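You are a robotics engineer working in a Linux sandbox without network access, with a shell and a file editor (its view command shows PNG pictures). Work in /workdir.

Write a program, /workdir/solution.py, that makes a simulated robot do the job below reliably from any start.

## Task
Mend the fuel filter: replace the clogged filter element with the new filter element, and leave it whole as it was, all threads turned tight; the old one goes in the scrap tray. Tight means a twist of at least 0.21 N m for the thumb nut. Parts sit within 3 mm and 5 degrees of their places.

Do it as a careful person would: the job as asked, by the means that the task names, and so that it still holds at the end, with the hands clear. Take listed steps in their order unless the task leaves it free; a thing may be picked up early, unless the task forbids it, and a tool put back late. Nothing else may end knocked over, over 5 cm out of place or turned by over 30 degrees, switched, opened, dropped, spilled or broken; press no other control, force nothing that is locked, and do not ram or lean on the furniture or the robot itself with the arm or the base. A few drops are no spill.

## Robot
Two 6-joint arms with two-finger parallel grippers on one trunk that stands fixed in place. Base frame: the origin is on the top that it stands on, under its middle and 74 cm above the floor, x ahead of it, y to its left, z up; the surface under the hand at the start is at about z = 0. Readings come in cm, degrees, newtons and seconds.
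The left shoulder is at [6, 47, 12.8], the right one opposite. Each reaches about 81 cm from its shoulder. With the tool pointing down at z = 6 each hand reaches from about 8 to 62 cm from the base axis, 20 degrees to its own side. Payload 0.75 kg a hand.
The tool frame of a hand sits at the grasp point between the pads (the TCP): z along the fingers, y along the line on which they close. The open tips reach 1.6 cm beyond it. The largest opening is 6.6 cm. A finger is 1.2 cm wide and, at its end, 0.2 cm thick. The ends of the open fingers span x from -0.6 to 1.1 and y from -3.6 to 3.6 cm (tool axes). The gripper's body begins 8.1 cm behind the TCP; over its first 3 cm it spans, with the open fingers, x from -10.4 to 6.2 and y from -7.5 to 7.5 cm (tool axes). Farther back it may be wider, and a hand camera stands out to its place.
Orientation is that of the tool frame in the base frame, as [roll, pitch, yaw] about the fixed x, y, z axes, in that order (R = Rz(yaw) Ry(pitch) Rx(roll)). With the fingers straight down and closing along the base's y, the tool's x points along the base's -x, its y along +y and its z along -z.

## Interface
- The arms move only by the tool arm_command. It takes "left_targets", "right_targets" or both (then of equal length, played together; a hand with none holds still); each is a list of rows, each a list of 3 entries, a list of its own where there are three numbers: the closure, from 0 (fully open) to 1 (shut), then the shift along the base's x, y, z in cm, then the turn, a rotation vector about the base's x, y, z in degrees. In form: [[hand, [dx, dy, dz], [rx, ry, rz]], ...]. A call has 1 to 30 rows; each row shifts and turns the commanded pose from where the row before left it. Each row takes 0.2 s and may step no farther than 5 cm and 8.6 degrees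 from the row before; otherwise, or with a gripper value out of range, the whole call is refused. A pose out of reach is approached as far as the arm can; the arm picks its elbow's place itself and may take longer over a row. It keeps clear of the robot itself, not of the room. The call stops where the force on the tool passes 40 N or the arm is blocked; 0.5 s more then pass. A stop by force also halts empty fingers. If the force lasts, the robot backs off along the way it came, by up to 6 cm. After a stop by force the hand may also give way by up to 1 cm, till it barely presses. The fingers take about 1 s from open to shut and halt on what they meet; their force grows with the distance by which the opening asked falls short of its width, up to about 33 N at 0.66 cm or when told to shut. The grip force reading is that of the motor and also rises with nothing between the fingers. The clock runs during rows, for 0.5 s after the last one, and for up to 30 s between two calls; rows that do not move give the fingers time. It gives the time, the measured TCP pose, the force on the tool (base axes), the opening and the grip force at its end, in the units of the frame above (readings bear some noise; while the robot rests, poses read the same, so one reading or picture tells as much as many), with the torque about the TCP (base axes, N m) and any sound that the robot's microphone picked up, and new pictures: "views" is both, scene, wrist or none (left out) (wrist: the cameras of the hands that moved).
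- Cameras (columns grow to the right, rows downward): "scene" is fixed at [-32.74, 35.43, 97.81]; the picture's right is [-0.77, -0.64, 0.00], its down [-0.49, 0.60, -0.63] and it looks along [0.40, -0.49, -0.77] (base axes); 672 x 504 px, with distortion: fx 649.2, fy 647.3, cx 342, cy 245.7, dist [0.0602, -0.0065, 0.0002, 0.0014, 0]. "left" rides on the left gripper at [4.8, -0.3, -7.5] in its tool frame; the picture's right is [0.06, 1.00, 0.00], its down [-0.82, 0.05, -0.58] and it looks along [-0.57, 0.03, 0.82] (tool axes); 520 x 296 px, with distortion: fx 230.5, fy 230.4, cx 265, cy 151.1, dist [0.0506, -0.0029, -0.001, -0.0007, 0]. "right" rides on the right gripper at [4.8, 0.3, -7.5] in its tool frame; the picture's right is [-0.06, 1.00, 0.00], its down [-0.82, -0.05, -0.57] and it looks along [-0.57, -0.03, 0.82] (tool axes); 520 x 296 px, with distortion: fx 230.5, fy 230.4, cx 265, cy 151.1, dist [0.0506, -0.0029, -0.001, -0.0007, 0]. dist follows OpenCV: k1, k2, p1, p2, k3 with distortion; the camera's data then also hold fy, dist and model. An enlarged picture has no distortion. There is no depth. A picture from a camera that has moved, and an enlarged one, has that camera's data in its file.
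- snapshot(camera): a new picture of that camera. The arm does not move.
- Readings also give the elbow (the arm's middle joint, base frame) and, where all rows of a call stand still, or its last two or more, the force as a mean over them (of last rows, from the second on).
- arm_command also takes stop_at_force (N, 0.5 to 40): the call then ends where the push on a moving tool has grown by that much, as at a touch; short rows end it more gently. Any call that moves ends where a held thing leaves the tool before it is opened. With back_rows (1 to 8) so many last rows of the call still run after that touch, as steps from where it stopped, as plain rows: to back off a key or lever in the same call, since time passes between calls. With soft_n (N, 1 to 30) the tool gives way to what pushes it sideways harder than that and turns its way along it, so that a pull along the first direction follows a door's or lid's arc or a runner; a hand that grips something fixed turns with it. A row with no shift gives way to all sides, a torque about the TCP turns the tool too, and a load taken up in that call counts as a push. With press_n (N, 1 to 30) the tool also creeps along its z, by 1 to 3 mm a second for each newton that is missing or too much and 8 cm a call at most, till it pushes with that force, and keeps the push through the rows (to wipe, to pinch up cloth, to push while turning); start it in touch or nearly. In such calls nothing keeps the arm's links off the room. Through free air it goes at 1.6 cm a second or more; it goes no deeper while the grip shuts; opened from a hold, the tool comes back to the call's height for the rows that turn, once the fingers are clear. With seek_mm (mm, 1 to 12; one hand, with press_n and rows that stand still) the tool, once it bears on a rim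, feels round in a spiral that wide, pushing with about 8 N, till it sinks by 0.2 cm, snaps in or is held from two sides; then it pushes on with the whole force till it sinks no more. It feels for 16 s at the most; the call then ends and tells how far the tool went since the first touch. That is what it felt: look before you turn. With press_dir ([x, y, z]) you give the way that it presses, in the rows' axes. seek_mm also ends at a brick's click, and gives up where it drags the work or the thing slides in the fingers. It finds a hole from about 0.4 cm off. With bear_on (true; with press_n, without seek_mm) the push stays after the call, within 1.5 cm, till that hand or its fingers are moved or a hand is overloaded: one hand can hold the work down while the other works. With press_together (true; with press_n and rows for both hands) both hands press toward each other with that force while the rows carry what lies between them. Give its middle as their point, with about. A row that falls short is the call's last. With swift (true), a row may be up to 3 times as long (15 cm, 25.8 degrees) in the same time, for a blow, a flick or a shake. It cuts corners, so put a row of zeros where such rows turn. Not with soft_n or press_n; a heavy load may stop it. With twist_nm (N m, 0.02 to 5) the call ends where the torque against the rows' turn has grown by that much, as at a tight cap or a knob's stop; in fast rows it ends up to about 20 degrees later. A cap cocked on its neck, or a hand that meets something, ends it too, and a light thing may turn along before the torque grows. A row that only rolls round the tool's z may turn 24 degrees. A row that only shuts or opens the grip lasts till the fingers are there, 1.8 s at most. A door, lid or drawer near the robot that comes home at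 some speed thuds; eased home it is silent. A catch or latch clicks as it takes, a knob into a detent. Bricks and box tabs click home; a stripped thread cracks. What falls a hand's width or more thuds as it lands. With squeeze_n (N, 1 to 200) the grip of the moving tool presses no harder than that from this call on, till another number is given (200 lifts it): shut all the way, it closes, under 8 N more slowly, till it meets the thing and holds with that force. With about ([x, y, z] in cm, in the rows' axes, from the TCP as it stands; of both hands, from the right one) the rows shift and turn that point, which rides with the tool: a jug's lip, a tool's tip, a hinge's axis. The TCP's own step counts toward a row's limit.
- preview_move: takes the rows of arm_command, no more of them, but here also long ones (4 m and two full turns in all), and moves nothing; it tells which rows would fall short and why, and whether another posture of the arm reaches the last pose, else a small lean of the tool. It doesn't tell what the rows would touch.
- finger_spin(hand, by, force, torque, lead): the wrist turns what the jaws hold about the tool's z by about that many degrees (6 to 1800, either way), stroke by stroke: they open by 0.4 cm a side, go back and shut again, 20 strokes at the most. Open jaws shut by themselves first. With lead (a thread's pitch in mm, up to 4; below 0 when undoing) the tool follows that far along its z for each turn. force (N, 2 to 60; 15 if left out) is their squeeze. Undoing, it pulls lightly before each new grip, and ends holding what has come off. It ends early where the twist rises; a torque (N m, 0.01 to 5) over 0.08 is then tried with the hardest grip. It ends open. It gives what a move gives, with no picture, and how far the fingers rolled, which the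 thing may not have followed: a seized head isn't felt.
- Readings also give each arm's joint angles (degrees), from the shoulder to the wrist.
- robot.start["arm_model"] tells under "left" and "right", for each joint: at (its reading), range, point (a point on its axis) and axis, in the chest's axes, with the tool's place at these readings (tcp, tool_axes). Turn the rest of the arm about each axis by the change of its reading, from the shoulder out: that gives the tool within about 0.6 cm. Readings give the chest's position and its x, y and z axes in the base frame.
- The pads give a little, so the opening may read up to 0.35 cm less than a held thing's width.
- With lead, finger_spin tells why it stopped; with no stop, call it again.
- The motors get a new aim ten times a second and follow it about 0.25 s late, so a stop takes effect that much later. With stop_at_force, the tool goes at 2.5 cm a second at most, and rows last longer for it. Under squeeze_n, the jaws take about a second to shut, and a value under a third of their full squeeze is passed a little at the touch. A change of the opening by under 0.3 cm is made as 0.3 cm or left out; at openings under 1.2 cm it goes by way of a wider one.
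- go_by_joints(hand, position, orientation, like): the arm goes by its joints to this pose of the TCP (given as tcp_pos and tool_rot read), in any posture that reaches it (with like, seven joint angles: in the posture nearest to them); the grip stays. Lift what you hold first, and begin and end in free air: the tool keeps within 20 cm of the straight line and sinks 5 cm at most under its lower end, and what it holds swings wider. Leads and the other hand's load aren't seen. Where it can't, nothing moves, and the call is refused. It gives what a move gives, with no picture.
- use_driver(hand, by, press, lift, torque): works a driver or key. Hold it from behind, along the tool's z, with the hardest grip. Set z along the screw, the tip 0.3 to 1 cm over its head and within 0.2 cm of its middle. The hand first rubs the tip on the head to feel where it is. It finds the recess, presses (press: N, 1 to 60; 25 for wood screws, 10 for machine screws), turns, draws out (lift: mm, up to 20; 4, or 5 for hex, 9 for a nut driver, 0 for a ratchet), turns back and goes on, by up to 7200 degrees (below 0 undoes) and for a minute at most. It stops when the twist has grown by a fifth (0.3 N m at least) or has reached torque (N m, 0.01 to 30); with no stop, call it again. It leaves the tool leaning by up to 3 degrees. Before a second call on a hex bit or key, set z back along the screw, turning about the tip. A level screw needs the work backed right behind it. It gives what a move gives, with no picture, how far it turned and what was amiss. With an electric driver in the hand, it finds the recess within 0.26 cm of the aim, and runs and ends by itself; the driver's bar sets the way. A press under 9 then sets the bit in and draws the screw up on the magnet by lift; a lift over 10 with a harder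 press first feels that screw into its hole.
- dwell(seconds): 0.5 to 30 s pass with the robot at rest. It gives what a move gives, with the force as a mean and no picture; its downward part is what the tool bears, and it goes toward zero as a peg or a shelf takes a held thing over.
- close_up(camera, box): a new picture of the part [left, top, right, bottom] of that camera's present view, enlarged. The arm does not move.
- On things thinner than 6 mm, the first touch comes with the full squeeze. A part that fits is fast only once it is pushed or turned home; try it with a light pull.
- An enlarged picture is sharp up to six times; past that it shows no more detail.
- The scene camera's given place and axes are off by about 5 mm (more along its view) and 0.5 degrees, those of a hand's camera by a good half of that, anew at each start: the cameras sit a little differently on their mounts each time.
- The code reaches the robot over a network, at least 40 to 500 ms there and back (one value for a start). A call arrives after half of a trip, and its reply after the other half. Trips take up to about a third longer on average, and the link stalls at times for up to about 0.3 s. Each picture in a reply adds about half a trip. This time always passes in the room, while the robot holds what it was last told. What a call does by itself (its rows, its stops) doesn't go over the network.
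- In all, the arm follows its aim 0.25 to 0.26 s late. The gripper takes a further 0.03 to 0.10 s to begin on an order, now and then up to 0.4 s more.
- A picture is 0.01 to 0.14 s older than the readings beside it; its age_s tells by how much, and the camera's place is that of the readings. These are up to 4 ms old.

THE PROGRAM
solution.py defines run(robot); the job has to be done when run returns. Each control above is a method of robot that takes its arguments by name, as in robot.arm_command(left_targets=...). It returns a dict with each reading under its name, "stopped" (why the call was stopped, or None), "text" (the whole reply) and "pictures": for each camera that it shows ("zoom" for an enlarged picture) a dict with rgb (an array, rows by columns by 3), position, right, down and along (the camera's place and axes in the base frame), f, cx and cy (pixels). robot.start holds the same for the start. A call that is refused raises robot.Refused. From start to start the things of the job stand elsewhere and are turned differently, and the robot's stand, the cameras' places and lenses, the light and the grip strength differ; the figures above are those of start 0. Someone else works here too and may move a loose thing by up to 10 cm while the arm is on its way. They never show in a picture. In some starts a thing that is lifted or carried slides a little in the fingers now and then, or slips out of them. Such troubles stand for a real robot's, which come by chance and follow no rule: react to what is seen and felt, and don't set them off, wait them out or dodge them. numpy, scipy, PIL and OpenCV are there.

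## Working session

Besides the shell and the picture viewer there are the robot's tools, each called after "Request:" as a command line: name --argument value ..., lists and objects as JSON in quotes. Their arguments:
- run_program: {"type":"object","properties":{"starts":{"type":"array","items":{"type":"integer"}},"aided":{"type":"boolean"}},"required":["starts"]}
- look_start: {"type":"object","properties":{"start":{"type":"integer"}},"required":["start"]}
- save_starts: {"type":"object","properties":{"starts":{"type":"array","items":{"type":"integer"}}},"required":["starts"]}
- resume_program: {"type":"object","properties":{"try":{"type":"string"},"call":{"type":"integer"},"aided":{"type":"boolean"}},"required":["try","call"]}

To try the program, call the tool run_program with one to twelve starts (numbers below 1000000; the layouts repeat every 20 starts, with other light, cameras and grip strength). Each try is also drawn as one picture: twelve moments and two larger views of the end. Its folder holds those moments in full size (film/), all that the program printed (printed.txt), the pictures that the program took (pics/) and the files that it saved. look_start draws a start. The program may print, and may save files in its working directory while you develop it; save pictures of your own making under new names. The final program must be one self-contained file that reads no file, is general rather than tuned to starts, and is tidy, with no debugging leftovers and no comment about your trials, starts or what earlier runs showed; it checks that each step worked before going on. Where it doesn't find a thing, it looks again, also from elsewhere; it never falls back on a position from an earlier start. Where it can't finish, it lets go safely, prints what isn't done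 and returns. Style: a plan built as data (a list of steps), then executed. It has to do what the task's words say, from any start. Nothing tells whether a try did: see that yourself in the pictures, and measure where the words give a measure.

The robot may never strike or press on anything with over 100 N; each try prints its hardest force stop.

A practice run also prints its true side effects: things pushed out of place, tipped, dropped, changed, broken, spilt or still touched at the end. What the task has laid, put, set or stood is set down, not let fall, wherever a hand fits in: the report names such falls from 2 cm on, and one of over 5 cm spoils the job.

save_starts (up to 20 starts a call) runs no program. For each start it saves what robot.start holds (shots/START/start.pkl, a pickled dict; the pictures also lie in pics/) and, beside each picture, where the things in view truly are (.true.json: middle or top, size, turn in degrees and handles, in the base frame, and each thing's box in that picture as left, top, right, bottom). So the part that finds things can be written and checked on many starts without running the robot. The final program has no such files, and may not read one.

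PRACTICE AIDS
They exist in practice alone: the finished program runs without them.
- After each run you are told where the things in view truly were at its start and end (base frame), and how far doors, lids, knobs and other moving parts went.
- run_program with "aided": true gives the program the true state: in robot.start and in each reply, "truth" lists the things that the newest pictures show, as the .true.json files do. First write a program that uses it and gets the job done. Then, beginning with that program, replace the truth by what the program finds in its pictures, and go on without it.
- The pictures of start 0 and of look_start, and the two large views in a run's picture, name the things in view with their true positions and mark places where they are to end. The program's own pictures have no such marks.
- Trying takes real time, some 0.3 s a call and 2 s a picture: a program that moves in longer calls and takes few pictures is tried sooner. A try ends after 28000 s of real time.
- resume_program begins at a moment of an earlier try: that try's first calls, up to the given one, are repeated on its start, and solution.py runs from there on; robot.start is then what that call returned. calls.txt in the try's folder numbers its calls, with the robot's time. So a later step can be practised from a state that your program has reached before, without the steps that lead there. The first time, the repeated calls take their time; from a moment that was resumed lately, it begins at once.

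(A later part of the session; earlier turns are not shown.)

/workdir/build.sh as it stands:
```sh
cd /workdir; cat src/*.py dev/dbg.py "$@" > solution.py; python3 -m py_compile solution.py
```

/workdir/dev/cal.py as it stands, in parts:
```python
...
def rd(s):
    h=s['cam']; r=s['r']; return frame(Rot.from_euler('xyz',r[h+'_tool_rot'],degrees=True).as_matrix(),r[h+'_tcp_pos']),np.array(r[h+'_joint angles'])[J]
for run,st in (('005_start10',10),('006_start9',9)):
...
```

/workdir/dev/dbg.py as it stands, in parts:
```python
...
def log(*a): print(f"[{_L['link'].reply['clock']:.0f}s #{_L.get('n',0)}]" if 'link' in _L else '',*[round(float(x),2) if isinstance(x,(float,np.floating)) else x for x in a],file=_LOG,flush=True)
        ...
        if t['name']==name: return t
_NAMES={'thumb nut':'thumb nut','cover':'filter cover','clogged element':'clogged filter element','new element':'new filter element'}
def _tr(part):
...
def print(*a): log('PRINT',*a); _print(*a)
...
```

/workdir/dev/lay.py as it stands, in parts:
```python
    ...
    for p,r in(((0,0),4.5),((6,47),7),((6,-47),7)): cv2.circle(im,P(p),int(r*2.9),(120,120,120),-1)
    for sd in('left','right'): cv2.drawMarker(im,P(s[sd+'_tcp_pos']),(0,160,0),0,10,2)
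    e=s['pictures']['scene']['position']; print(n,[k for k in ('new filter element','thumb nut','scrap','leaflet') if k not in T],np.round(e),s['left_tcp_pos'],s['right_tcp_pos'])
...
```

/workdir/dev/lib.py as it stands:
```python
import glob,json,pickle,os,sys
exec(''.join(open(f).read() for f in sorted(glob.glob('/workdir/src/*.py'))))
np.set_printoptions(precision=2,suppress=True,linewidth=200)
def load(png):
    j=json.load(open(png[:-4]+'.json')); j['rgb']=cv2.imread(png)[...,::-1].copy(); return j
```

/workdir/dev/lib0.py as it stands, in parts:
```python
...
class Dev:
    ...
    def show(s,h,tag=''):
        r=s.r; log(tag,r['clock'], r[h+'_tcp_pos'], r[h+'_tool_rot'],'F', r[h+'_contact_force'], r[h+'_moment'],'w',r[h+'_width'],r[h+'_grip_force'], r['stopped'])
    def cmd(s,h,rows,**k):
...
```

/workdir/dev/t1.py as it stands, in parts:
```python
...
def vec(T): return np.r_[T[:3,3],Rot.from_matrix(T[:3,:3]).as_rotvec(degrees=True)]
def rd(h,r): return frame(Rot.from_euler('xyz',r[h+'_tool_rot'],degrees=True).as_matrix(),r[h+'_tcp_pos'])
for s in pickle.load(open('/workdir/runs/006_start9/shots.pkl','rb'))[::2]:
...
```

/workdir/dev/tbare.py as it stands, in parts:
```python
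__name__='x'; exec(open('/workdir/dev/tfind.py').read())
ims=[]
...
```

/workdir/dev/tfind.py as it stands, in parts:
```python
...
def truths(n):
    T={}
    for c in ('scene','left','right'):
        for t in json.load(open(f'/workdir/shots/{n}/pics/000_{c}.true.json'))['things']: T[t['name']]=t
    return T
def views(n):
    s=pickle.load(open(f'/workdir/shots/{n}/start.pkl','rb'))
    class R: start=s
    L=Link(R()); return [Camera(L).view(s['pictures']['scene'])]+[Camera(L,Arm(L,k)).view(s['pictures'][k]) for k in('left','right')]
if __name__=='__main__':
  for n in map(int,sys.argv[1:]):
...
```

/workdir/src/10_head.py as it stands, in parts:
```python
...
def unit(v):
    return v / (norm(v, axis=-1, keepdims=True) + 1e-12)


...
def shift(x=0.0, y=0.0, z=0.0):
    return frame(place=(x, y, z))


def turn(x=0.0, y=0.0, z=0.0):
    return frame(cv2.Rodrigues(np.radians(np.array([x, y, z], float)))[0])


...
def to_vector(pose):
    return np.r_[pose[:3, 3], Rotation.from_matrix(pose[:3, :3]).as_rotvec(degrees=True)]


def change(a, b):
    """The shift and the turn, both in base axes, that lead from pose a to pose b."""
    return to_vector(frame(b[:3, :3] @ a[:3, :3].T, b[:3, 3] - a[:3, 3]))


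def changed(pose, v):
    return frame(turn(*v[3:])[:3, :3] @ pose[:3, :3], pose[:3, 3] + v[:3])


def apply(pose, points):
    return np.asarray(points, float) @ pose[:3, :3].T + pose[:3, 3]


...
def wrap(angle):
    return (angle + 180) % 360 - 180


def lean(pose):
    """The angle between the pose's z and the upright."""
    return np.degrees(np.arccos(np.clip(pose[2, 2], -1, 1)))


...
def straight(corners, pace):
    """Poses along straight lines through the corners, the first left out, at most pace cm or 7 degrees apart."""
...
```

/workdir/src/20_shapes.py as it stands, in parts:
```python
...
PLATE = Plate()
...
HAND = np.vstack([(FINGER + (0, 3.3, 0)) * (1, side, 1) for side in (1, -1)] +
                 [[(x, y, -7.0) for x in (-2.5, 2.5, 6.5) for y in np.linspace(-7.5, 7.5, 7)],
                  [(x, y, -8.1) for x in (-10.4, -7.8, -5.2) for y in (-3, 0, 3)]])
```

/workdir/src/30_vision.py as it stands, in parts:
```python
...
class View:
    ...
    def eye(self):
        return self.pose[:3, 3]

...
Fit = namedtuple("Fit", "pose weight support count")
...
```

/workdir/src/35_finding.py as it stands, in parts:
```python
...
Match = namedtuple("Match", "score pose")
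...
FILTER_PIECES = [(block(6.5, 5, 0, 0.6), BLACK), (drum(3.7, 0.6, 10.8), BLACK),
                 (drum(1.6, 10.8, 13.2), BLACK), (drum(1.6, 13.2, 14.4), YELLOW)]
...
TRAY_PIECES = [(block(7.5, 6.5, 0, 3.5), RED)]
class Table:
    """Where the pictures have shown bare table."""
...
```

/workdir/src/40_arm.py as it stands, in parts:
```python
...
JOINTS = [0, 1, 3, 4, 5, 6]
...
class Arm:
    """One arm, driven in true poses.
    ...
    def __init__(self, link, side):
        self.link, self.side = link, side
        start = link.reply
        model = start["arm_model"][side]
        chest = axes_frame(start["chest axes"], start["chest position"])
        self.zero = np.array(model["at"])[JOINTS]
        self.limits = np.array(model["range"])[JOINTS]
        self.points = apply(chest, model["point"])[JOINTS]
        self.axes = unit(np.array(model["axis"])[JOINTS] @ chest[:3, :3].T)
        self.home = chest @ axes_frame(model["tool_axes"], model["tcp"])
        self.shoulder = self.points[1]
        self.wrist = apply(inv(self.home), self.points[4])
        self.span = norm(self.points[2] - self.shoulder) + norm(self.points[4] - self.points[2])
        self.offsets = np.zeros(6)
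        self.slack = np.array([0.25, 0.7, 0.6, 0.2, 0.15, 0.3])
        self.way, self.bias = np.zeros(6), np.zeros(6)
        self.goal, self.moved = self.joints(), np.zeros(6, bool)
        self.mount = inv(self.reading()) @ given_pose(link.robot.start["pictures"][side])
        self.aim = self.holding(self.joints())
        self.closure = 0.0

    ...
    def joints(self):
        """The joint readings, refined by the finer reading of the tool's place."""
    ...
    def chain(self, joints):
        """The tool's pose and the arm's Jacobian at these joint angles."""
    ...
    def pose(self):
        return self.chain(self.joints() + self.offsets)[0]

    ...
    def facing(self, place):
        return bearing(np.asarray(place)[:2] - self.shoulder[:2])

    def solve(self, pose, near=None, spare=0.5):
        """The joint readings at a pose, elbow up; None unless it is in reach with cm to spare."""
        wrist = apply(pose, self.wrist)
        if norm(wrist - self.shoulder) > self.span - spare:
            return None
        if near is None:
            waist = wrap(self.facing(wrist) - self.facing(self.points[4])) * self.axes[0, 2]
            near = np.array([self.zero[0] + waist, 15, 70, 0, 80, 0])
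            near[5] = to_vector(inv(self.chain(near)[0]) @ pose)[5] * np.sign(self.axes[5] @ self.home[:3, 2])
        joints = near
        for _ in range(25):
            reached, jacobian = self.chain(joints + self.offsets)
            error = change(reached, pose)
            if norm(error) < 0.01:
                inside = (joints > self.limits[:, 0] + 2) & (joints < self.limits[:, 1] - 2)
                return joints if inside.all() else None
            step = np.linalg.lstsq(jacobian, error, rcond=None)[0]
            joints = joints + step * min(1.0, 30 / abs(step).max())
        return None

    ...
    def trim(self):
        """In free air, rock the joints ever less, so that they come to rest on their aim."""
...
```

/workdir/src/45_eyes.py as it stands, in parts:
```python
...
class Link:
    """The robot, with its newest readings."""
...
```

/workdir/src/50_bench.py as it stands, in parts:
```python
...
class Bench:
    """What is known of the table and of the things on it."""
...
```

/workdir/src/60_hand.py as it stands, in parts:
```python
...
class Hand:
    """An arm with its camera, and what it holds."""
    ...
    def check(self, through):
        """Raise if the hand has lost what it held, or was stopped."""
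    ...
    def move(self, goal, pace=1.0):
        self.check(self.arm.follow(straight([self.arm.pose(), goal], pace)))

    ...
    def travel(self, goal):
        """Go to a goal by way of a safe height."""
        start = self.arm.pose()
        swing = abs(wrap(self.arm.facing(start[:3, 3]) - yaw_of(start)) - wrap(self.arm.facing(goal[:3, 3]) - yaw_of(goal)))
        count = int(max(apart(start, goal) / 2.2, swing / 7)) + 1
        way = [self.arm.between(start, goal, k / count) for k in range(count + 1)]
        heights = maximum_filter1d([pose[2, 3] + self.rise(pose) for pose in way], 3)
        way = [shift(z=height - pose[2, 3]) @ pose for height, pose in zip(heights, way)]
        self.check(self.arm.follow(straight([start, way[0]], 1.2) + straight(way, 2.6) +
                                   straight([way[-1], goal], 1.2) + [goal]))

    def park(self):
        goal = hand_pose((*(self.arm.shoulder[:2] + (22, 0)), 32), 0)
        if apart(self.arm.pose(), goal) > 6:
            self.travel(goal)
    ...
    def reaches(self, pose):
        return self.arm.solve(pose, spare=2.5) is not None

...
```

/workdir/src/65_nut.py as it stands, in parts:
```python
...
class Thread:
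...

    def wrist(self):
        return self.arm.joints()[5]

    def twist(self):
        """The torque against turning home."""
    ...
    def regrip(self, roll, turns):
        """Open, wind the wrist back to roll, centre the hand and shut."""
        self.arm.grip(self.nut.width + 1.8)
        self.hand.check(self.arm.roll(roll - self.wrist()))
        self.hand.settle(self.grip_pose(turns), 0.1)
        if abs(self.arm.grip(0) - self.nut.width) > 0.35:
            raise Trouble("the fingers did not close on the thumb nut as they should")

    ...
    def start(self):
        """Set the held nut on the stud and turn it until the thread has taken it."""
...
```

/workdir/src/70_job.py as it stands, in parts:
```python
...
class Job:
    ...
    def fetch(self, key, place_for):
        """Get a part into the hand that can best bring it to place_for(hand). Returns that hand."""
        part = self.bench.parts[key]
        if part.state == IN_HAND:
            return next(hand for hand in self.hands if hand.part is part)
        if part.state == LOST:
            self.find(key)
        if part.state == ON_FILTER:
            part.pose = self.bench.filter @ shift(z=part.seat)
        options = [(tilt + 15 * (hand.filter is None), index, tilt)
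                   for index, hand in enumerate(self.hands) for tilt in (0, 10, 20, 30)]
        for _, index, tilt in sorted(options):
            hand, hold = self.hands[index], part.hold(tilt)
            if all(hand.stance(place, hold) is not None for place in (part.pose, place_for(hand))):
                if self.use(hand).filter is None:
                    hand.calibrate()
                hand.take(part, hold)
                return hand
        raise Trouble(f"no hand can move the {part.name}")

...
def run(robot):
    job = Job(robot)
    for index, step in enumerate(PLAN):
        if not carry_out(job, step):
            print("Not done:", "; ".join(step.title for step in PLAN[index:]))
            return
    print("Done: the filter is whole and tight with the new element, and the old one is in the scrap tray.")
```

Request:
run_program --starts '[9,0,2]' --aided true

```text
start 9: the program crashed; ended at 0 s after 0 calls; force stops 0; side effects: none; picture: runs/027_start9/film.png
truly, at the start (base frame, cm): new filter element middle [16.3, -24.6, 4.1], turned 92.0 degrees; filter cover middle [27.0, -15.0, 9.7], turned -90.0 degrees; thumb nut middle [27.0, -15.0, 13.5], turned -90.0 degrees; scrap top [30.0, 6.0, 0.4], turned -90.0 degrees; leaflet middle [53.7, -14.4, 13.3], turned -93.0 degrees; valve pack middle [29.4, 21.0, 1.1], turned 180.0 degrees; ball bearing middle [3.4, -11.0, 0.7], turned -97.0 degrees
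truly, at the end (base frame, cm): new filter element middle [16.3, -24.6, 4.1], turned 92.0 degrees; filter cover middle [27.0, -15.0, 9.7], turned -90.0 degrees; thumb nut middle [27.0, -15.0, 13.5], turned -90.0 degrees; scrap top [30.0, 6.0, 0.4], turned -90.0 degrees; leaflet middle [53.7, -14.4, 13.3], turned -93.0 degrees; valve pack middle [29.4, 21.0, 1.1], turned 180.0 degrees; ball bearing middle [3.4, -11.0, 0.7], turned -97.0 degrees
Traceback (most recent call last):
  File "solution.py", line 1425, in run
    if not carry_out(job, step):
           ~~~~~~~~~^^^^^^^^^^^
  File "solution.py", line 1488, in carry_out
    log('=====',step.title)
    ~~~^^^^^^^^^^^^^^^^^^^^
  File "solution.py", line 1432, in log
    def log(*a): print(f"[{_L['link'].reply['clock']:.0f}s #{_L.get('n',0)}]" if 'link' in _L else '',*[round(float(x),2) if isinstance(x,(float,np.floating)) else x for x in a],file=_LOG,flush=True)
                 ~~~~~^^^^^^^^^^^^^^^^^^^^^^^^^^^^^^^^^^^^^^^^^^^^^^^^^^^^^^^^^^^^^^^^^^^^^^^^^^^^^^^^^^^^^^^^^^^^^^^^^^^^^^^^^^^^^^^^^^^^^^^^^^^^^^^^^^^^^^^^^^^^^^^^^^^^^^^^^^^^^^^^^^^^^^^^^^^^^^^^^
TypeError: print() got an unexpected keyword argument 'file'

start 0: the program crashed; ended at 0 s after 0 calls; force stops 0; side effects: none; picture: runs/027_start0/film.png
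truly, at the start (base frame, cm): new filter element middle [12.9, -23.5, 4.1], turned -125.0 degrees; filter cover middle [12.0, -10.0, 9.7], turned -90.0 degrees; thumb nut middle [12.0, -10.0, 13.5], turned -90.0 degrees; scrap top [15.0, 11.0, 0.4], turned -90.0 degrees; duct tape middle [44.0, -65.0, 2.4], turned -30.0 degrees; valve pack middle [14.4, 26.0, 1.1], turned 180.0 degrees; leaflet middle [40.3, -6.0, 13.3], turned -72.0 degrees
truly, at the end (base frame, cm): new filter element middle [12.9, -23.5, 4.1], turned -125.0 degrees; filter cover middle [12.0, -10.0, 9.7], turned -90.0 degrees; thumb nut middle [12.0, -10.0, 13.5], turned -90.0 degrees; scrap top [15.0, 11.0, 0.4], turned -90.0 degrees; duct tape middle [44.0, -65.0, 2.4], turned -30.0 degrees; valve pack middle [14.4, 26.0, 1.1], turned 180.0 degrees; leaflet middle [40.3, -6.0, 13.3], turned -72.0 degrees
Traceback (most recent call last):
  File "solution.py", line 1425, in run
    if not carry_out(job, step):
           ~~~~~~~~~^^^^^^^^^^^
  File "solution.py", line 1488, in carry_out
    log('=====',step.title)
    ~~~^^^^^^^^^^^^^^^^^^^^
  File "solution.py", line 1432, in log
    def log(*a): print(f"[{_L['link'].reply['clock']:.0f}s #{_L.get('n',0)}]" if 'link' in _L else '',*[round(float(x),2) if isinstance(x,(float,np.floating)) else x for x in a],file=_LOG,flush=True)
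                 ~~~~~^^^^^^^^^^^^^^^^^^^^^^^^^^^^^^^^^^^^^^^^^^^^^^^^^^^^^^^^^^^^^^^^^^^^^^^^^^^^^^^^^^^^^^^^^^^^^^^^^^^^^^^^^^^^^^^^^^^^^^^^^^^^^^^^^^^^^^^^^^^^^^^^^^^^^^^^^^^^^^^^^^^^^^^^^^^^^^^^^
TypeError: print() got an unexpected keyword argument 'file'

start 2: the program crashed; ended at 0 s after 0 calls; force stops 0; side effects: none; picture: runs/027_start2/film.png
truly, at the start (base frame, cm): new filter element middle [30.6, -14.7, 4.1], turned -28.0 degrees; filter cover middle [27.0, 5.0, 9.7], turned -90.0 degrees; thumb nut middle [27.0, 5.0, 13.5], turned -90.0 degrees; scrap top [30.0, 26.0, 0.4], turned -90.0 degrees; scrap tray middle [30.0, 26.0, 1.8], turned -90.0 degrees; leaflet middle [54.0, 9.1, 13.3], turned -86.0 degrees; valve pack middle [29.4, 41.0, 1.1], turned 180.0 degrees
truly, at the end (base frame, cm): new filter element middle [30.6, -14.7, 4.1], turned -28.0 degrees; filter cover middle [27.0, 5.0, 9.7], turned -90.0 degrees; thumb nut middle [27.0, 5.0, 13.5], turned -90.0 degrees; scrap top [30.0, 26.0, 0.4], turned -90.0 degrees; scrap tray middle [30.0, 26.0, 1.8], turned -90.0 degrees; leaflet middle [54.0, 9.1, 13.3], turned -86.0 degrees; valve pack middle [29.4, 41.0, 1.1], turned 180.0 degrees
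Traceback (most recent call last):
  File "solution.py", line 1425, in run
    if not carry_out(job, step):
           ~~~~~~~~~^^^^^^^^^^^
  File "solution.py", line 1488, in carry_out
    log('=====',step.title)
    ~~~^^^^^^^^^^^^^^^^^^^^
  File "solution.py", line 1432, in log
    def log(*a): print(f"[{_L['link'].reply['clock']:.0f}s #{_L.get('n',0)}]" if 'link' in _L else '',*[round(float(x),2) if isinstance(x,(float,np.floating)) else x for x in a],file=_LOG,flush=True)
                 ~~~~~^^^^^^^^^^^^^^^^^^^^^^^^^^^^^^^^^^^^^^^^^^^^^^^^^^^^^^^^^^^^^^^^^^^^^^^^^^^^^^^^^^^^^^^^^^^^^^^^^^^^^^^^^^^^^^^^^^^^^^^^^^^^^^^^^^^^^^^^^^^^^^^^^^^^^^^^^^^^^^^^^^^^^^^^^^^^^^^^^
TypeError: print() got an unexpected keyword argument 'file'
```

```bash
cd /workdir && sed -i 's/^def log(\*a): print(/_print=print\ndef log(*a): _print(/; /^_print=print$/{x;s/^/x/;/^xx/{x;d};x}' dev/dbg.py && grep -n "_print" dev/dbg.py | cut -c1-80; cat > dev/mock.py <<'E'
# kinematic dry run: perfect sight, simple contacts.  usage: mock.py starts...
exec(open('/workdir/dev/tfind.py').read().split("if __name__")[0])
import traceback
NAMES={'nut':'thumb nut','cover':'filter cover','old':'clogged filter element','new':'new filter element'}
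class Refused(Exception): pass
class Mock:
    Refused=Refused
    def __init__(s,n):
        s.start=pickle.load(open(f'/workdir/shots/{n}/start.pkl','rb')); T=truths(n); T.update({k:v for k,v in truths((n+20)%40).items() if k not in T}); s.T=T
        s.link=Link(s); s.A={k:Arm(s.link,k) for k in('left','right')}; s.cmd={k:a.aim for k,a in s.A.items()}; s.q={k:a.joints() for k,a in s.A.items()}
        s.F=shift(*T['thumb nut']['centre'][:2])@turn(z=T['thumb nut']['yaw']); s.tray=shift(*T['scrap']['top'][:2])@turn(z=T['scrap']['yaw'])
        s.parts=Bench().parts
        for k,p in s.parts.items(): p.pose=s.F@shift(z=p.seat)
        s.parts['new'].pose=shift(*T['new filter element']['centre'][:2]); s.held={'left':None,'right':None}; s.w={'left':6.6,'right':6.6}; s.t=0; s.n=0; s.pics=0; s.turns=0; s.trace=[]; s.low=9
    def reply(s):
        r=dict(clock=s.t,stopped=None,text='')
        for k,a in s.A.items():
            p=a.chain(s.q[k])[0]; j=np.zeros(7); j[JOINTS]=s.q[k]
            r.update({k+'_tcp_pos':p[:3,3].tolist(),k+'_tool_rot':Rotation.from_matrix(p[:3,:3]).as_euler('xyz',degrees=True).tolist(),k+'_joint angles':j.tolist(),k+'_width':s.w[k],k+'_grip_force':0,k+'_contact_force':[0,0,s.f.get(k,0)],k+'_moment':[0,0,max(0,-s.turns*.02)]})
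        return r
    f={}
    def arm_command(s,left_targets=None,right_targets=None,**o):
        k='left' if left_targets else 'right'; rows=left_targets or right_targets; a=s.A[k]; assert len(rows)<=30; s.n+=1; s.t+=.2*len(rows)+.8; s.f={}
        for c,d,r in rows:
            assert norm(d)<=5 and (norm(r)<=8.6 or (norm(r)<=24 and norm(d)==0 and abs(unit(np.array(r))@s.cmd[k][:3,2])>.999)),(d,r)
            s.cmd[k]=changed(s.cmd[k],np.r_[d,r]); q=a.solve(s.cmd[k],s.q[k],spare=-1); assert q is not None,('unreach',s.cmd[k][:3,3],s.q[k])
            reach=norm(apply(a.chain(q)[0],a.wrist)[:2]-a.shoulder[:2]); q=q+np.array([0,.034*reach-.55,.7,0,0,0]); sl=np.array([.25,.7,.6,.2,.15,.3])
            q=np.clip(s.q[k],q-sl,q+sl); P=a.chain(q)[0]; h=s.held[k]
            if h:
                p,H=h; foot=(P@H)[:3,3]; on=norm(foot[:2]-s.F[:2,3])<1; lo=(p.seat if on else .4 if norm(foot[:2]-s.tray[:2,3])<5 else 0); hi=99
                if p is s.parts['nut'] and on:
                    if s.turns<2250 or (foot[2]<13.45 and q[5]>s.q[k][5]+1): s.turns=min(2260,s.turns-(q[5]-s.q[k][5]))
                    lo=12.6+.8*s.turns/2250; hi=lo if s.turns<2250 else 99
                z=np.clip(foot[2],lo,hi)
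                if z!=foot[2]: s.f={k:25*(z-foot[2])}; q=a.solve(shift(z=z-foot[2])@P,q); P=a.chain(q)[0]
                p.pose=P@H
            s.q[k]=q; s.trace.append((k,P))
            L=s.T.get('leaflet')
            if L:
                x=apply(inv(shift(*L['centre'][:2])@turn(z=L['yaw']))@P,HAND); ins=(abs(x[:,0])<22)&(abs(x[:,1])<11)
                if ins.any(): s.low=min(s.low,(x[ins,2]-np.clip((x[ins,1]+9.65)*1.6,0,26.5)).min())
            if c==1 and not h:
                s.w[k]=0
                for p in s.parts.values():
                    if norm(apply(P,(0,0,1.2))-apply(p.pose,(0,0,p.pinch)))<.8: s.held[k]=(p,inv(P)@p.pose); s.w[k]=p.width; break
            elif c<1: s.held[k]=None; s.w[k]=6.6*(1-c)
        return s.reply()
    def snapshot(s,camera): s.pics+=1; s.n+=1; return dict(s.reply(),pictures={camera:s.start['pictures'][camera]})
    def close_up(s,camera,box): s.pics+=1; s.n+=1; return dict(s.reply(),pictures={'zoom':s.start['pictures'][camera]})
def fit(view,model,pose,freedom,pivot=0.0,search=0.0,reach=0.4,others=()):
    if model[0][0] is PLATE: pose=R.F
    for p in R.parts.values():
        if model[0][0] is p.shape: pose=shift(*(p.pose[:3,3]-pose[:3,3]))@pose
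    return Fit(pose,np.eye(6)*400,.9,100)
def matches(view,pieces,postures,*a):
    return [Match(.8,R.F if pieces is FILTER_PIECES else R.tray if pieces is TRAY_PIECES else [shift(*p.pose[:3,3]) for p in R.parts.values() if p.pieces is pieces][0])]
def _add(self,view):
    g=self.grid; ok=(norm(g-R.F[:3,3],axis=2)>8.5)&(norm(g,axis=2)>7)&(g[...,0]>R.F[0,3]-27)
    for k,t in R.T.items():
        x=apply(inv(shift(*t.get('centre',t.get('top'))[:2])@turn(z=t['yaw'])),g); ok&=~((abs(x[...,0])<t['size'][0]/2+1)&(abs(x[...,1])<t['size'][1]/2+1))
    self.bare=np.uint8(ok)
Table.add=_add
_take=Hand.take
def take(s,p,h,*a,**k): _take(s,p,h,*a,**k); out.append(f"{s.arm.side[0]}{180-lean(h):.0f}")
Hand.take=take
_sd=Hand.set_down
def sd(s,p,*a,**k): _sd(s,p,*a,**k); out.append(f"({p[0,3]:.0f},{p[1,3]:.0f})j{s.arm.joints()[5]:.0f}")
Hand.set_down=sd
if __name__=='__main__':
  for n in map(int,sys.argv[1:]):
    R=Mock(n); out=[]; t0=time.time()
    try: run(R)
    except Exception: traceback.print_exc(limit=-3)
    print(n,f'{R.t:.0f}s {R.n} calls {R.pics} pics, leaflet {R.low:.1f}, cpu {time.time()-t0:.0f}',*out,flush=True)
E
wc -l src/*.py; python3 dev/mock.py 9 2>&1 | tail -20
```

```text
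2:_LOG=open('log.txt','a'); np.set_printoptions(precision=2,suppress=True,linewi
4:_print=print
5:def log(*a): _print(f"[{_L['link'].reply['clock']:.0f}s #{_L.get('n',0)}]" if 
57:_print=print
58:def print(*a): log('PRINT',*a); _print(*a)
  114 src/10_head.py
  152 src/20_shapes.py
  153 src/30_vision.py
  132 src/35_finding.py
  170 src/40_arm.py
  103 src/45_eyes.py
   77 src/50_bench.py
  251 src/60_hand.py
   92 src/65_nut.py
  184 src/70_job.py
 1428 total
Done: the filter is whole and tight with the new element, and the old one is in the scrap tray.
9 621s 381 calls 32 pics, leaflet 9.0, cpu 3 (32,-30)j0 r0 (15,-5)j-0 r20 (30,5)j-0 r0 r0 r0
```

```bash
cd /workdir && python3 dev/mock.py $(seq 0 19) 2>&1 | grep -v ^Done | cut -c1-200; ./build.sh
```

```text
0 612s 379 calls 32 pics, leaflet 9.0, cpu 3 (-3,-16)j-0 r0 (26,-18)j-0 r20 (15,10)j-0 r0 r0 r0
Traceback (most recent call last):
  File "<string>", line 659, in send
  File "<string>", line 732, in call
  File "/workdir/dev/mock.py", line 26, in arm_command
    s.cmd[k]=changed(s.cmd[k],np.r_[d,r]); q=a.solve(s.cmd[k],s.q[k],spare=-1); assert q is not None,('unreach',s.cmd[k][:3,3],s.q[k])
                                                                                       ^^^^^^^^^^^^^
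AssertionError: ('unreach', array([27.16,  4.61, 15.9 ]), array([ 63.41,  22.89,  73.52,  -0.01,  83.67, 166.6 ]))
1 90s 49 calls 14 pics, leaflet 9.0, cpu 1
Traceback (most recent call last):
  File "<string>", line 659, in send
  File "<string>", line 732, in call
  File "/workdir/dev/mock.py", line 26, in arm_command
    s.cmd[k]=changed(s.cmd[k],np.r_[d,r]); q=a.solve(s.cmd[k],s.q[k],spare=-1); assert q is not None,('unreach',s.cmd[k][:3,3],s.q[k])
                                                                                       ^^^^^^^^^^^^^
AssertionError: ('unreach', array([27.16,  4.61, 15.9 ]), array([ 63.42,  22.95,  73.44,  -0.01,  83.72, 166.6 ]))
2 90s 49 calls 14 pics, leaflet 9.0, cpu 1
3 611s 373 calls 32 pics, leaflet 9.0, cpu 3 (22,-30)j-0 r0 (14,-24)j-0 r20 (30,5)j-0 r0 r0 r0
Traceback (most recent call last):
  File "<string>", line 659, in send
  File "<string>", line 732, in call
  File "/workdir/dev/mock.py", line 26, in arm_command
    s.cmd[k]=changed(s.cmd[k],np.r_[d,r]); q=a.solve(s.cmd[k],s.q[k],spare=-1); assert q is not None,('unreach',s.cmd[k][:3,3],s.q[k])
                                                                                       ^^^^^^^^^^^^^
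AssertionError: ('unreach', array([27.16,  4.61, 15.9 ]), array([ 63.37,  22.9 ,  73.5 ,  -0.01,  83.67, 166.63]))
4 86s 48 calls 14 pics, leaflet 9.0, cpu 1
5 617s 371 calls 32 pics, leaflet 9.0, cpu 3 (21,-30)j-0 r0 (0,-16)j-30 r10 (20,5)j-17 r0 r0 r0
find and measure the filter: the right arm cannot reach [28.4 -4.9 29.3]
find and measure the filter: the right arm cannot reach [28.4 -4.9 29.3]
find and measure the filter: the right arm cannot reach [28.4 -4.9 29.3]
Not done: find and measure the filter; look for free room on the table; find the scrap tray; find the new element; unscrew the thumb nut; set the thumb nut aside; set the cover aside; put the clogged 
6 4s 1 calls 0 pics, leaflet 9.0, cpu 0
7 607s 371 calls 32 pics, leaflet 9.0, cpu 3 (-3,-16)j-0 r0 (2,-24)j-0 r20 (15,10)j-0 r0 r0 r0
8 602s 370 calls 32 pics, leaflet 9.0, cpu 3 (-3,-16)j-0 r0 (9,-26)j-0 r20 (15,10)j-0 r0 r0 r0
9 621s 381 calls 32 pics, leaflet 9.0, cpu 3 (32,-30)j0 r0 (15,-5)j-0 r20 (30,5)j-0 r0 r0 r0
Traceback (most recent call last):
  File "<string>", line 659, in send
  File "<string>", line 732, in call
  File "/workdir/dev/mock.py", line 26, in arm_command
    s.cmd[k]=changed(s.cmd[k],np.r_[d,r]); q=a.solve(s.cmd[k],s.q[k],spare=-1); assert q is not None,('unreach',s.cmd[k][:3,3],s.q[k])
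                                                                                       ^^^^^^^^^^^^^
AssertionError: ('unreach', array([27.16,  4.61, 15.9 ]), array([ 63.4 ,  22.95,  73.43,   0.  ,  83.71, 166.6 ]))
10 91s 49 calls 14 pics, leaflet 9.0, cpu 1
Traceback (most recent call last):
  File "<string>", line 659, in send
  File "<string>", line 732, in call
  File "/workdir/dev/mock.py", line 26, in arm_command
    s.cmd[k]=changed(s.cmd[k],np.r_[d,r]); q=a.solve(s.cmd[k],s.q[k],spare=-1); assert q is not None,('unreach',s.cmd[k][:3,3],s.q[k])
                                                                                       ^^^^^^^^^^^^^
AssertionError: ('unreach', array([27.16,  4.61, 15.9 ]), array([ 63.41,  22.96,  73.43,  -0.  ,  83.71, 166.58]))
11 91s 49 calls 14 pics, leaflet 9.0, cpu 1
Traceback (most recent call last):
  File "<string>", line 659, in send
  File "<string>", line 732, in call
  File "/workdir/dev/mock.py", line 26, in arm_command
    s.cmd[k]=changed(s.cmd[k],np.r_[d,r]); q=a.solve(s.cmd[k],s.q[k],spare=-1); assert q is not None,('unreach',s.cmd[k][:3,3],s.q[k])
                                                                                       ^^^^^^^^^^^^^
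AssertionError: ('unreach', array([27.16,  4.61, 15.9 ]), array([ 63.38,  22.88,  73.59,  -0.  ,  83.63, 166.56]))
12 90s 49 calls 14 pics, leaflet 9.0, cpu 1
13 605s 371 calls 32 pics, leaflet 9.0, cpu 3 (-3,-16)j-0 r0 (9,-26)j-0 r20 (15,10)j-0 r0 r0 r0
14 617s 375 calls 32 pics, leaflet 9.0, cpu 3 (20,-24)j-0 r0 (-4,-14)j0 r20 (15,10)j-0 r0 r0 r0
15 605s 370 calls 32 pics, leaflet 9.0, cpu 3 (-3,-16)j-0 r0 (3,-24)j-0 r20 (15,10)j-0 r0 r0 r0
16 610s 372 calls 32 pics, leaflet 9.0, cpu 3 (-3,-16)j0 r0 (-2,-26)j-0 r20 (15,10)j-0 r0 r0 r0
17 611s 372 calls 32 pics, leaflet 9.0, cpu 3 (32,-30)j-0 r0 (15,-5)j-0 r20 (30,5)j-0 r0 r0 r0
18 606s 372 calls 32 pics, leaflet 9.0, cpu 3 (-3,-16)j-0 r0 (4,-24)j-0 r20 (15,10)j-0 r0 r0 r0
Traceback (most recent call last):
  File "<string>", line 659, in send
  File "<string>", line 732, in call
  File "/workdir/dev/mock.py", line 26, in arm_command
    s.cmd[k]=changed(s.cmd[k],np.r_[d,r]); q=a.solve(s.cmd[k],s.q[k],spare=-1); assert q is not None,('unreach',s.cmd[k][:3,3],s.q[k])
                                                                                       ^^^^^^^^^^^^^
AssertionError: ('unreach', array([13.07,  4.52, 15.76]), array([ 80.52,  14.21,  86.63,  -0.07,  79.25, 166.86]))
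19 90s 49 calls 14 pics, leaflet 9.0, cpu 1
```

```bash
cd /workdir && cat > dev/sub.py <<'E'
def sub(f,a,b):
    f='/workdir/'+f; s=open(f).read(); assert s.count(a)==1,(f,s.count(a),a); open(f,'w').write(s.replace(a,b))
E
python3 - <<'E'
exec(open('/workdir/dev/sub.py').read())
sub('src/40_arm.py','''    def solve(self, pose, near=None, spare=0.5):
        """The joint readings at a pose, elbow up; None unless it is in reach with cm to spare."""
        wrist = apply(pose, self.wrist)
        if norm(wrist - self.shoulder) > self.span - spare:
            return None
        if near is None:
            waist = wrap(self.facing(wrist) - self.facing(self.points[4])) * self.axes[0, 2]
            near = np.array([self.zero[0] + waist, 15, 70, 0, 80, 0])
            near[5] = to_vector(inv(self.chain(near)[0]) @ pose)[5] * np.sign(self.axes[5] @ self.home[:3, 2])
''','''    def rolled(self):
        """The wrist's roll about the tool's z."""
        return self.joints()[5] * self.roll_sign

    def spare(self, pose):
        """How much farther than to this pose the arm could stretch."""
        return self.span - norm(apply(pose, self.wrist) - self.shoulder)

    def solve(self, pose, near=None):
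        """The joint readings at a pose, elbow up, or just short of it at full stretch; None if out of reach."""
        wrist, short = apply(pose, self.wrist), max(0.0, 0.8 - self.spare(pose))
        if short > 2:
            return None
        pose = shift(*short * unit(self.shoulder - wrist)) @ pose
        if near is None:
            waist = wrap(self.facing(wrist) - self.facing(self.points[4])) * self.axes[0, 2]
            near = np.array([self.zero[0] + waist, 15, 70, 0, 80, 0])
            near[5] = to_vector(inv(self.chain(near)[0]) @ pose)[5] * self.roll_sign
''')
sub('src/40_arm.py','''        self.offsets = np.zeros(6)
''','''        self.roll_sign = np.sign(self.axes[5] @ self.home[:3, 2])
        self.offsets = np.zeros(6)
''')
sub('src/60_hand.py','self.arm.solve(pose, spare=2.5) is not None','self.arm.spare(pose) > 2.5 and self.arm.solve(pose) is not None')
sub('src/60_hand.py','''                                   straight([way[-1], goal], 1.2) + [goal]))
''','''                                   straight([way[-1], goal], 1.2) + [goal]))
        if norm(change(goal, self.arm.pose()) / (1, 1, 1, 2, 2, 2)) > 1.2:
            self.check(self.arm.trim())
            self.move(goal)
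''')
sub('src/65_nut.py','''    def wrist(self):
        return self.arm.joints()[5]

''','')
s=open('src/65_nut.py').read().replace('self.wrist()','self.arm.rolled()'); open('src/65_nut.py','w').write(s)
sub('dev/mock.py','a.solve(s.cmd[k],s.q[k],spare=-1)','a.solve(s.cmd[k],s.q[k])')
sub('dev/mock.py',"s.cmd={k:a.aim","[setattr(a,'span',a.span+.7) for a in s.A.values()]; s.cmd={k:a.aim")
sub('dev/mock.py',"q[5]>s.q[k][5]+1): s.turns=min(2260,s.turns-(q[5]-s.q[k][5]))","(q[5]-s.q[k][5])*a.roll_sign>1): s.turns=min(2260,s.turns-(q[5]-s.q[k][5])*a.roll_sign)")
E
python3 dev/mock.py 1 2 4 6 10 11 12 19 2>&1 | grep -v ^Done | cut -c1-200; ./build.sh
```

```text
1 665s 394 calls 39 pics, leaflet 9.0, cpu 4 (14,16)j0 l0 (14,-2)j-0 l0 (29,27)j-0 r20 l0 l0
2 661s 390 calls 39 pics, leaflet 9.0, cpu 4 (14,16)j0 l0 (14,-2)j0 l0 (29,27)j-0 r20 l0 l0
4 622s 373 calls 32 pics, leaflet 9.0, cpu 3 (14,16)j0 l0 (14,-0)j-0 l0 (29,27)j-0 l20 l0 l0
6 632s 376 calls 32 pics, leaflet 9.0, cpu 3 (14,16)j0 l0 (14,-2)j-0 l0 (29,27)j-0 l30 l0 l0
10 632s 376 calls 32 pics, leaflet 9.0, cpu 3 (14,16)j0 l0 (14,-2)j-0 l0 (29,27)j-0 l30 l0 l0
11 670s 399 calls 39 pics, leaflet 9.0, cpu 4 (14,16)j0 l0 (14,-2)j-0 l0 (29,27)j-0 r20 l0 l0
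12 664s 394 calls 39 pics, leaflet 9.0, cpu 4 (14,16)j0 l0 (14,-2)j-0 l0 (29,27)j-0 r20 l0 l0
19 649s 391 calls 39 pics, leaflet 9.0, cpu 4 (27,13)j0 l0 (0,14)j-30 r10 (10,-17)j-0 l0 l0 l0
```

```bash
cd /workdir && sed -i 's/tilt + 15 \* (hand.filter is None)/tilt + 5 * (hand.filter is None)/' src/70_job.py && ./build.sh
```

```text
(no output)
```

Request:
run_program --starts '[9,0,2]' --aided true

```text
start 9: the program ran to its end; ended at 612 s after 417 calls; force stops 0; side effects: none; picture: runs/028_start9/film.png
truly, at the start (base frame, cm): new filter element middle [16.3, -24.6, 4.1], turned 92.0 degrees; filter cover middle [27.0, -15.0, 9.7], turned -90.0 degrees; thumb nut middle [27.0, -15.0, 13.5], turned -90.0 degrees; scrap top [30.0, 6.0, 0.4], turned -90.0 degrees; leaflet middle [53.7, -14.4, 13.3], turned -93.0 degrees; valve pack middle [29.4, 21.0, 1.1], turned 180.0 degrees; ball bearing middle [3.4, -11.0, 0.7], turned -97.0 degrees
truly, at the end (base frame, cm): filter cover middle [27.0, -15.0, 9.7], turned -88.0 degrees; thumb nut middle [27.0, -15.0, 13.5], turned 59.0 degrees; clogged filter element middle [30.2, 5.6, 4.5], turned -66.0 degrees; scrap top [30.0, 6.0, 0.4], turned -90.0 degrees; valve pack middle [29.4, 21.0, 1.1], turned 180.0 degrees
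Done: the filter is whole and tight with the new element, and the old one is in the scrap tray.

start 0: the program ran to its end; ended at 391 s after 205 calls; force stops 0; side effects: diesel leaflet is still touched; picture: runs/028_start0/film.png
truly, at the start (base frame, cm): new filter element middle [12.9, -23.5, 4.1], turned -125.0 degrees; filter cover middle [12.0, -10.0, 9.7], turned -90.0 degrees; thumb nut middle [12.0, -10.0, 13.5], turned -90.0 degrees; scrap top [15.0, 11.0, 0.4], turned -90.0 degrees; duct tape middle [44.0, -65.0, 2.4], turned -30.0 degrees; valve pack middle [14.4, 26.0, 1.1], turned 180.0 degrees; leaflet middle [40.3, -6.0, 13.3], turned -72.0 degrees
truly, at the end (base frame, cm): new filter element middle [12.9, -23.5, 4.1], turned -125.0 degrees; filter cover middle [43.1, -48.9, 3.2], turned 108.0 degrees; thumb nut middle [-2.7, -17.2, 0.9], turned -51.0 degrees; clogged filter element middle [12.0, -10.0, 5.9], turned -90.0 degrees; scrap top [14.6, 11.0, 0.4], turned -91.0 degrees; leaflet middle [38.9, -5.0, 13.3], turned -64.0 degrees; valve pack middle [14.4, 26.0, 1.1], turned 180.0 degrees; duct tape middle [44.0, -65.0, 2.4], turned -30.0 degrees
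set the cover aside: the cover slipped out of the fingers
set the cover aside: the cover is not where it was
set the cover aside: the cover was not found
Not done: set the cover aside; put the clogged element in the scrap tray; put the new element in; put the cover on; start the thumb nut on its thread; turn the thumb nut tight; take the hands away

start 2: the program ran to its end; ended at 748 s after 420 calls; force stops 0; side effects: none; picture: runs/028_start2/film.png
truly, at the start (base frame, cm): new filter element middle [30.6, -14.7, 4.1], turned -28.0 degrees; filter cover middle [27.0, 5.0, 9.7], turned -90.0 degrees; thumb nut middle [27.0, 5.0, 13.5], turned -90.0 degrees; scrap top [30.0, 26.0, 0.4], turned -90.0 degrees; scrap tray middle [30.0, 26.0, 1.8], turned -90.0 degrees; leaflet middle [54.0, 9.1, 13.3], turned -86.0 degrees; valve pack middle [29.4, 41.0, 1.1], turned 180.0 degrees
truly, at the end (base frame, cm): new filter element middle [27.0, 5.0, 5.9], turned -10.0 degrees; filter cover middle [27.0, 5.1, 9.7], turned -89.0 degrees; thumb nut middle [27.0, 5.0, 13.5], turned 58.0 degrees; clogged filter element middle [29.4, 26.6, 4.5], turned -67.0 degrees; scrap top [30.1, 25.9, 0.4], turned -90.0 degrees; valve pack middle [29.4, 41.0, 1.1], turned 180.0 degrees; scrap tray middle [30.1, 25.9, 1.8], turned -90.0 degrees; duct tape middle [59.0, -50.0, 2.4], turned -30.0 degrees
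Done: the filter is whole and tight with the new element, and the old one is in the scrap tray.
```

```bash
cd /workdir; cat > dev/lg.sh <<'E'
#!/bin/bash
# lg.sh RUN [from-pattern] [count]
sed 's/  */ /g;s/\[ /[/g;s/ \]/]/g' runs/$1*/log.txt | awk -v p="$2" 'p==""||f||$0~p{f=1;print}' | head -${3:-60} | cut -c1-${4:-210}
E
chmod +x dev/lg.sh; dev/lg.sh 028_start0 "set the cover" 70
```

```text
[194s #114] ===== set the cover aside
[199s #116] travel right [11.52 -9.87 16.8] tilt 0 j6 -4 err [0.12 0. -0.05 0.18 -0.12 -0.32]
[204s #118] settle [0.05 -0.03 -0.1 -0.23 0.05 -0.04] F [0.7 0.8 0.8]
[210s #126] lower -> None n 8 lat max 0.1 end [-0. 0.04 -0.07] Fz [0, 1, 1, 1, -1, 0, 1, 0] Fxy [0.7 0.5] slack [0.27 0.68 0.4 0.17 0.21 0.31]
[210s #126] settle [-0. 0.04 -0.07 -0.03 0.01 0.13] F [0.7 0.5 0.1]
[211s #127] closed cover 3.09 33.1
[218s #129] STOPPED arm_command stopped in row 7 (right hand): the held thing left the tool; the commanded pose is now the measured one
[218s #129] PRINT set the cover aside: the cover slipped out of the fingers
[220s #130] travel right [14.86 -25.69 25.] tilt 0 j6 -4 err [0.09 -0.23 0.17 0.2 -0.09 -0.18]
[220s #131] TRUTH moved filter cover [12. -10. 9.7] -> [43.1 -48.9 3.2] tilt 139
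[220s #131] TRUTH moved thumb nut [-2.5 -16.9 3.9] -> [-2.7 -17.2 0.9] tilt 0
[220s #131] TRUTH moved leaflet [40.3 -6. 13.3] -> [40.6 -5.8 13.3] tilt 0
[220s #131] matches [(0.68, [12.6, -22.7]), (0.46, [41.7, -23.0]), (0.4, [37.8, -23.9])]
[222s #132] travel right [10.77 -29.46 22.] tilt 0 j6 -4 err [0.07 -0.04 0.17 0.48 -0.13 -0.34]
[222s #133] measure cover 3.0 False sup 0.32 d [0.87 -0.21 -0.01 -0.07 0.58 -0.] [12.6 -22.7 2.9] true [43.1, -48.9, 3.2] tilt 139
[226s #134] travel right [28.02 -46.99 32.] tilt 0 j6 -4 err [0.2 -0.02 -0.42 0.08 0.27 -0.45]
[226s #135] matches [(0.87, [42.9, -49.7]), (0.72, [0.9, -1.7]), (0.63, [57.0, 12.7])]
[230s #136] travel right [35.92 -49.19 22.] tilt 0 j6 -4 err [0.11 -0.03 -0.12 0.21 0.37 -0.02]
[230s #137] measure cover 3.0 True sup 0.74 d [0.15 1.47 -0.02 -0.5 -0.54 0.] [43.05 -48.23 2.9] true [43.1, -48.9, 3.2] tilt 139
[235s #139] travel right [43.05 -48.23 11.7] tilt 0 j6 -4 err [0.31 -0.15 -0.17 -0.14 0.08 -0.15]
[238s #141] measure cover 2.5 False sup 0.28 d [0.55 -0.72 -0.06 -0.19 -0.17 0.] [43.05 -48.23 2.9] true [43.1, -48.9, 3.2] tilt 139
[238s #141] PRINT set the cover aside: the cover is not where it was
[242s #142] travel right [33.05 -47.89 25.] tilt 0 j6 -4 err [-0.01 0.14 0.15 0.19 -0.3 0.12]
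[242s #143] matches [(0.96, [43.2, -48.2]), (0.48, [59.7, -36.2]), (0.47, [59.7, -62.0])]
[244s #144] travel right [36.2 -47.97 22.] tilt 0 j6 -4 err [0.06 -0.05 -0.11 0.17 0.09 -0.26]
[244s #145] measure cover 3.0 False sup 0.36 d [0.23 -0.28 0.15 -0.15 1.62 -0.] [43.2 -48.2 2.9] true [43.1, -48.9, 3.2] tilt 139
[247s #146] travel right [28.02 -46.99 32.] tilt 0 j6 -4 err [-0.1 -0.03 0.18 -0.18 -0.42 -0.15]
[247s #147] matches [(0.87, [42.9, -49.4]), (0.72, [0.9, -1.7]), (0.63, [57.0, 12.7])]
[250s #148] travel right [35.91 -48.94 22.] tilt 0 j6 -4 err [0.07 -0.03 -0.21 0.36 0.09 -0.07]
[250s #149] measure cover 3.0 False sup 0.37 d [0.59 1.01 0.16 0.23 1.69 -0.] [42.9 -49.4 2.9] true [43.1, -48.9, 3.2] tilt 139
[257s #150] travel right [1.69 -8.66 22.] tilt 0 j6 -4 err [-0.03 -0.05 -0.1 -0.49 -0.05 -0.22]
[257s #151] measure cover 3.0 False sup 0.28 d [-1.3 2.5 0.06 0.24 -0.87 0.] [0.9 -1.7 2.9] true [43.1, -48.9, 3.2] tilt 139
[262s #152] travel right [28.02 -46.99 32.] tilt 0 j6 -4 err [0.16 -0.06 -0.1 -0.02 0.22 0.23]
[267s #153] travel left [10.15 23.38 30.] tilt 0 j6 0 err [-0.05 -0.13 -0.32 0.61 -0. -0.3]
[267s #154] matches [(0.71, [11.1, -14.6]), (0.55, [39.6, -39.5]), (0.5, [38.4, -35.6])]
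[271s #155] travel left [27.98 47.01 32.] tilt 0 j6 0 err [0.07 0.09 -0.1 0.1 0.58 -0.1]
[275s #156] travel right [10.02 -21.52 22.] tilt 0 j6 -4 err [0.06 0.1 -0.24 -0.07 -0.06 -0.4]
[275s #157] measure cover 3.0 False sup 0.20 d [2.55 0.4 -0.02 0.41 1.38 -0.] [11.1 -14.6 2.9] true [43.1, -48.9, 3.2] tilt 139
[279s #158] travel right [32.77 -41.02 22.] tilt 0 j6 -5 err [0.06 -0.22 -0.29 0.01 0.34 0.2]
[279s #159] measure cover 3.0 False sup 0.06 d [0.9 -3.51 0.01 -0.09 -0.02 0.] [39.6 -39.5 2.9] true [43.1, -48.9, 3.2] tilt 139
[282s #160] travel right [28.02 -46.99 32.] tilt 0 j6 -4 err [-0.09 -0.02 0.19 0.09 -0.26 -0.36]
[286s #161] travel left [21.41 28.63 30.] tilt 0 j6 1 err [0.05 -0.11 -0.32 0.51 0.43 0.49]
[286s #162] matches [(0.6, [54.0, 3.4]), (0.47, [51.0, 43.6]), (0.46, [52.2, 15.4])]
[294s #165] travel left [46.07 10.6 20.45] tilt 10 j6 0 err [-0.27 -0.02 0.52 -0.18 -0.22 -0.36]
[294s #166] TRUTH moved leaflet [40.6 -5.8 13.3] -> [44.6 -8.1 13.3] tilt 0
[294s #166] measure cover 3.0 False sup 0.09 d [1.82 2.46 -0.01 -0.09 0.04 -0.] [54. 3.4 2.9] true [43.1, -48.9, 3.2] tilt 139
[300s #167] travel left [-2.23 24.46 30.] tilt 0 j6 1 err [-0.05 -0.15 -0.33 0.46 -0.58 0.71]
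[300s #168] TRUTH moved scrap [15. 11. 0.4] -> [14.7 11. 0.4] tilt None
[300s #168] TRUTH moved scrap tray [15. 11. 1.8] -> [14.7 11. 1.8] tilt 0
[300s #168] matches [(0.78, [0.0, 1.9]), (0.53, [-4.5, -21.2]), (0.52, [-2.7, -15.5])]
[303s #169] travel left [0.92 8.84 22.] tilt 0 j6 0 err [-0.11 0. -0.28 0.14 0.08 0.04]
[303s #170] TRUTH moved leaflet [44.6 -8.1 13.3] -> [38.2 -6.7 13.3] tilt 0
[303s #170] measure cover 3.0 False sup 0.35 d [-0.47 -0.58 -0.04 0.63 -0.5 0.] [0. 1.9 2.9] true [43.1, -48.9, 3.2] tilt 139
[309s #171] travel left [27.98 47.01 32.] tilt 0 j6 0 err [0.12 0.01 -0.22 -0.23 0.31 -0.]
[315s #172] travel right [-1.86 -27.68 22.] tilt 0 j6 -5 err [-0. 0.17 -0.05 -0.15 -0.07 0.35]
[315s #173] measure cover 3.0 False sup 0.12 d [2.18 0.69 -0.01 -0.11 0.08 -0.] [-4.5 -21.2 2.9] true [43.1, -48.9, 3.2] tilt 139
[322s #174] travel right [28.02 -46.99 32.] tilt 0 j6 -3 err [0.15 0.19 -0.15 -0.02 0.35 -0.06]
[324s #175] travel left [28.53 38.8 30.] tilt 0 j6 0 err [0.01 -0.04 -0.13 0.3 -0.1 0.23]
[324s #176] matches [(0.46, [54.9, 27.1]), (0.46, [56.4, 15.4]), (0.43, [53.4, 41.8])]
[326s #177] travel left [27.98 47.01 32.] tilt 0 j6 0 err [-0.18 -0.14 0.06 -0. -0.33 -0.12]
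[330s #178] travel right [10.19 -23.35 30.] tilt 0 j6 -4 err [0.09 0.15 -0.52 -0.32 0.12 -0.04]
[330s #179] matches [(0.69, [12.3, -5.3]), (0.59, [12.9, -22.4]), (0.59, [45.0, 30.1])]
[333s #180] travel right [11.26 -12.22 22.] tilt 0 j6 -4 err [-0.02 0.15 -0.14 -0.21 -0.05 0.39]
[333s #181] measure cover 3.0 False sup 0.35 d [-0.57 -2.79 0.01 0.24 -0.22 -0.] [12.3 -5.3 2.9] true [43.1, -48.9, 3.2] tilt 139
[336s #182] travel right [11.01 -29.14 22.] tilt 0 j6 -4 err [-0.01 0.05 0.07 0.42 -0.24 -0.07]
[336s #183] measure cover 3.0 False sup 0.11 d [0.36 -0.16 0.01 -0.5 -0.29 -0.] [12.9 -22.4 2.9] true [43.1, -48.9, 3.2] tilt 139
[339s #184] travel right [21.45 -28.6 30.] tilt 0 j6 -4 err [0.05 0.25 -0.25 -0.05 0.29 0.49]
[339s #185] matches [(0.58, [34.5, -3.5]), (0.56, [40.2, 36.1]), (0.5, [39.9, -15.8])]
[342s #186] travel right [30.66 -9.36 22.] tilt 0 j6 -4 err [-0.11 -0.15 0.57 0.65 -0.54 -0.]
[342s #187] measure cover 3.0 False sup 0.23 d [-0.01 -3.15 -0.08 0.19 -0.38 0.] [34.5 -3.5 2.9] true [43.1, -48.9, 3.2] tilt 139
```

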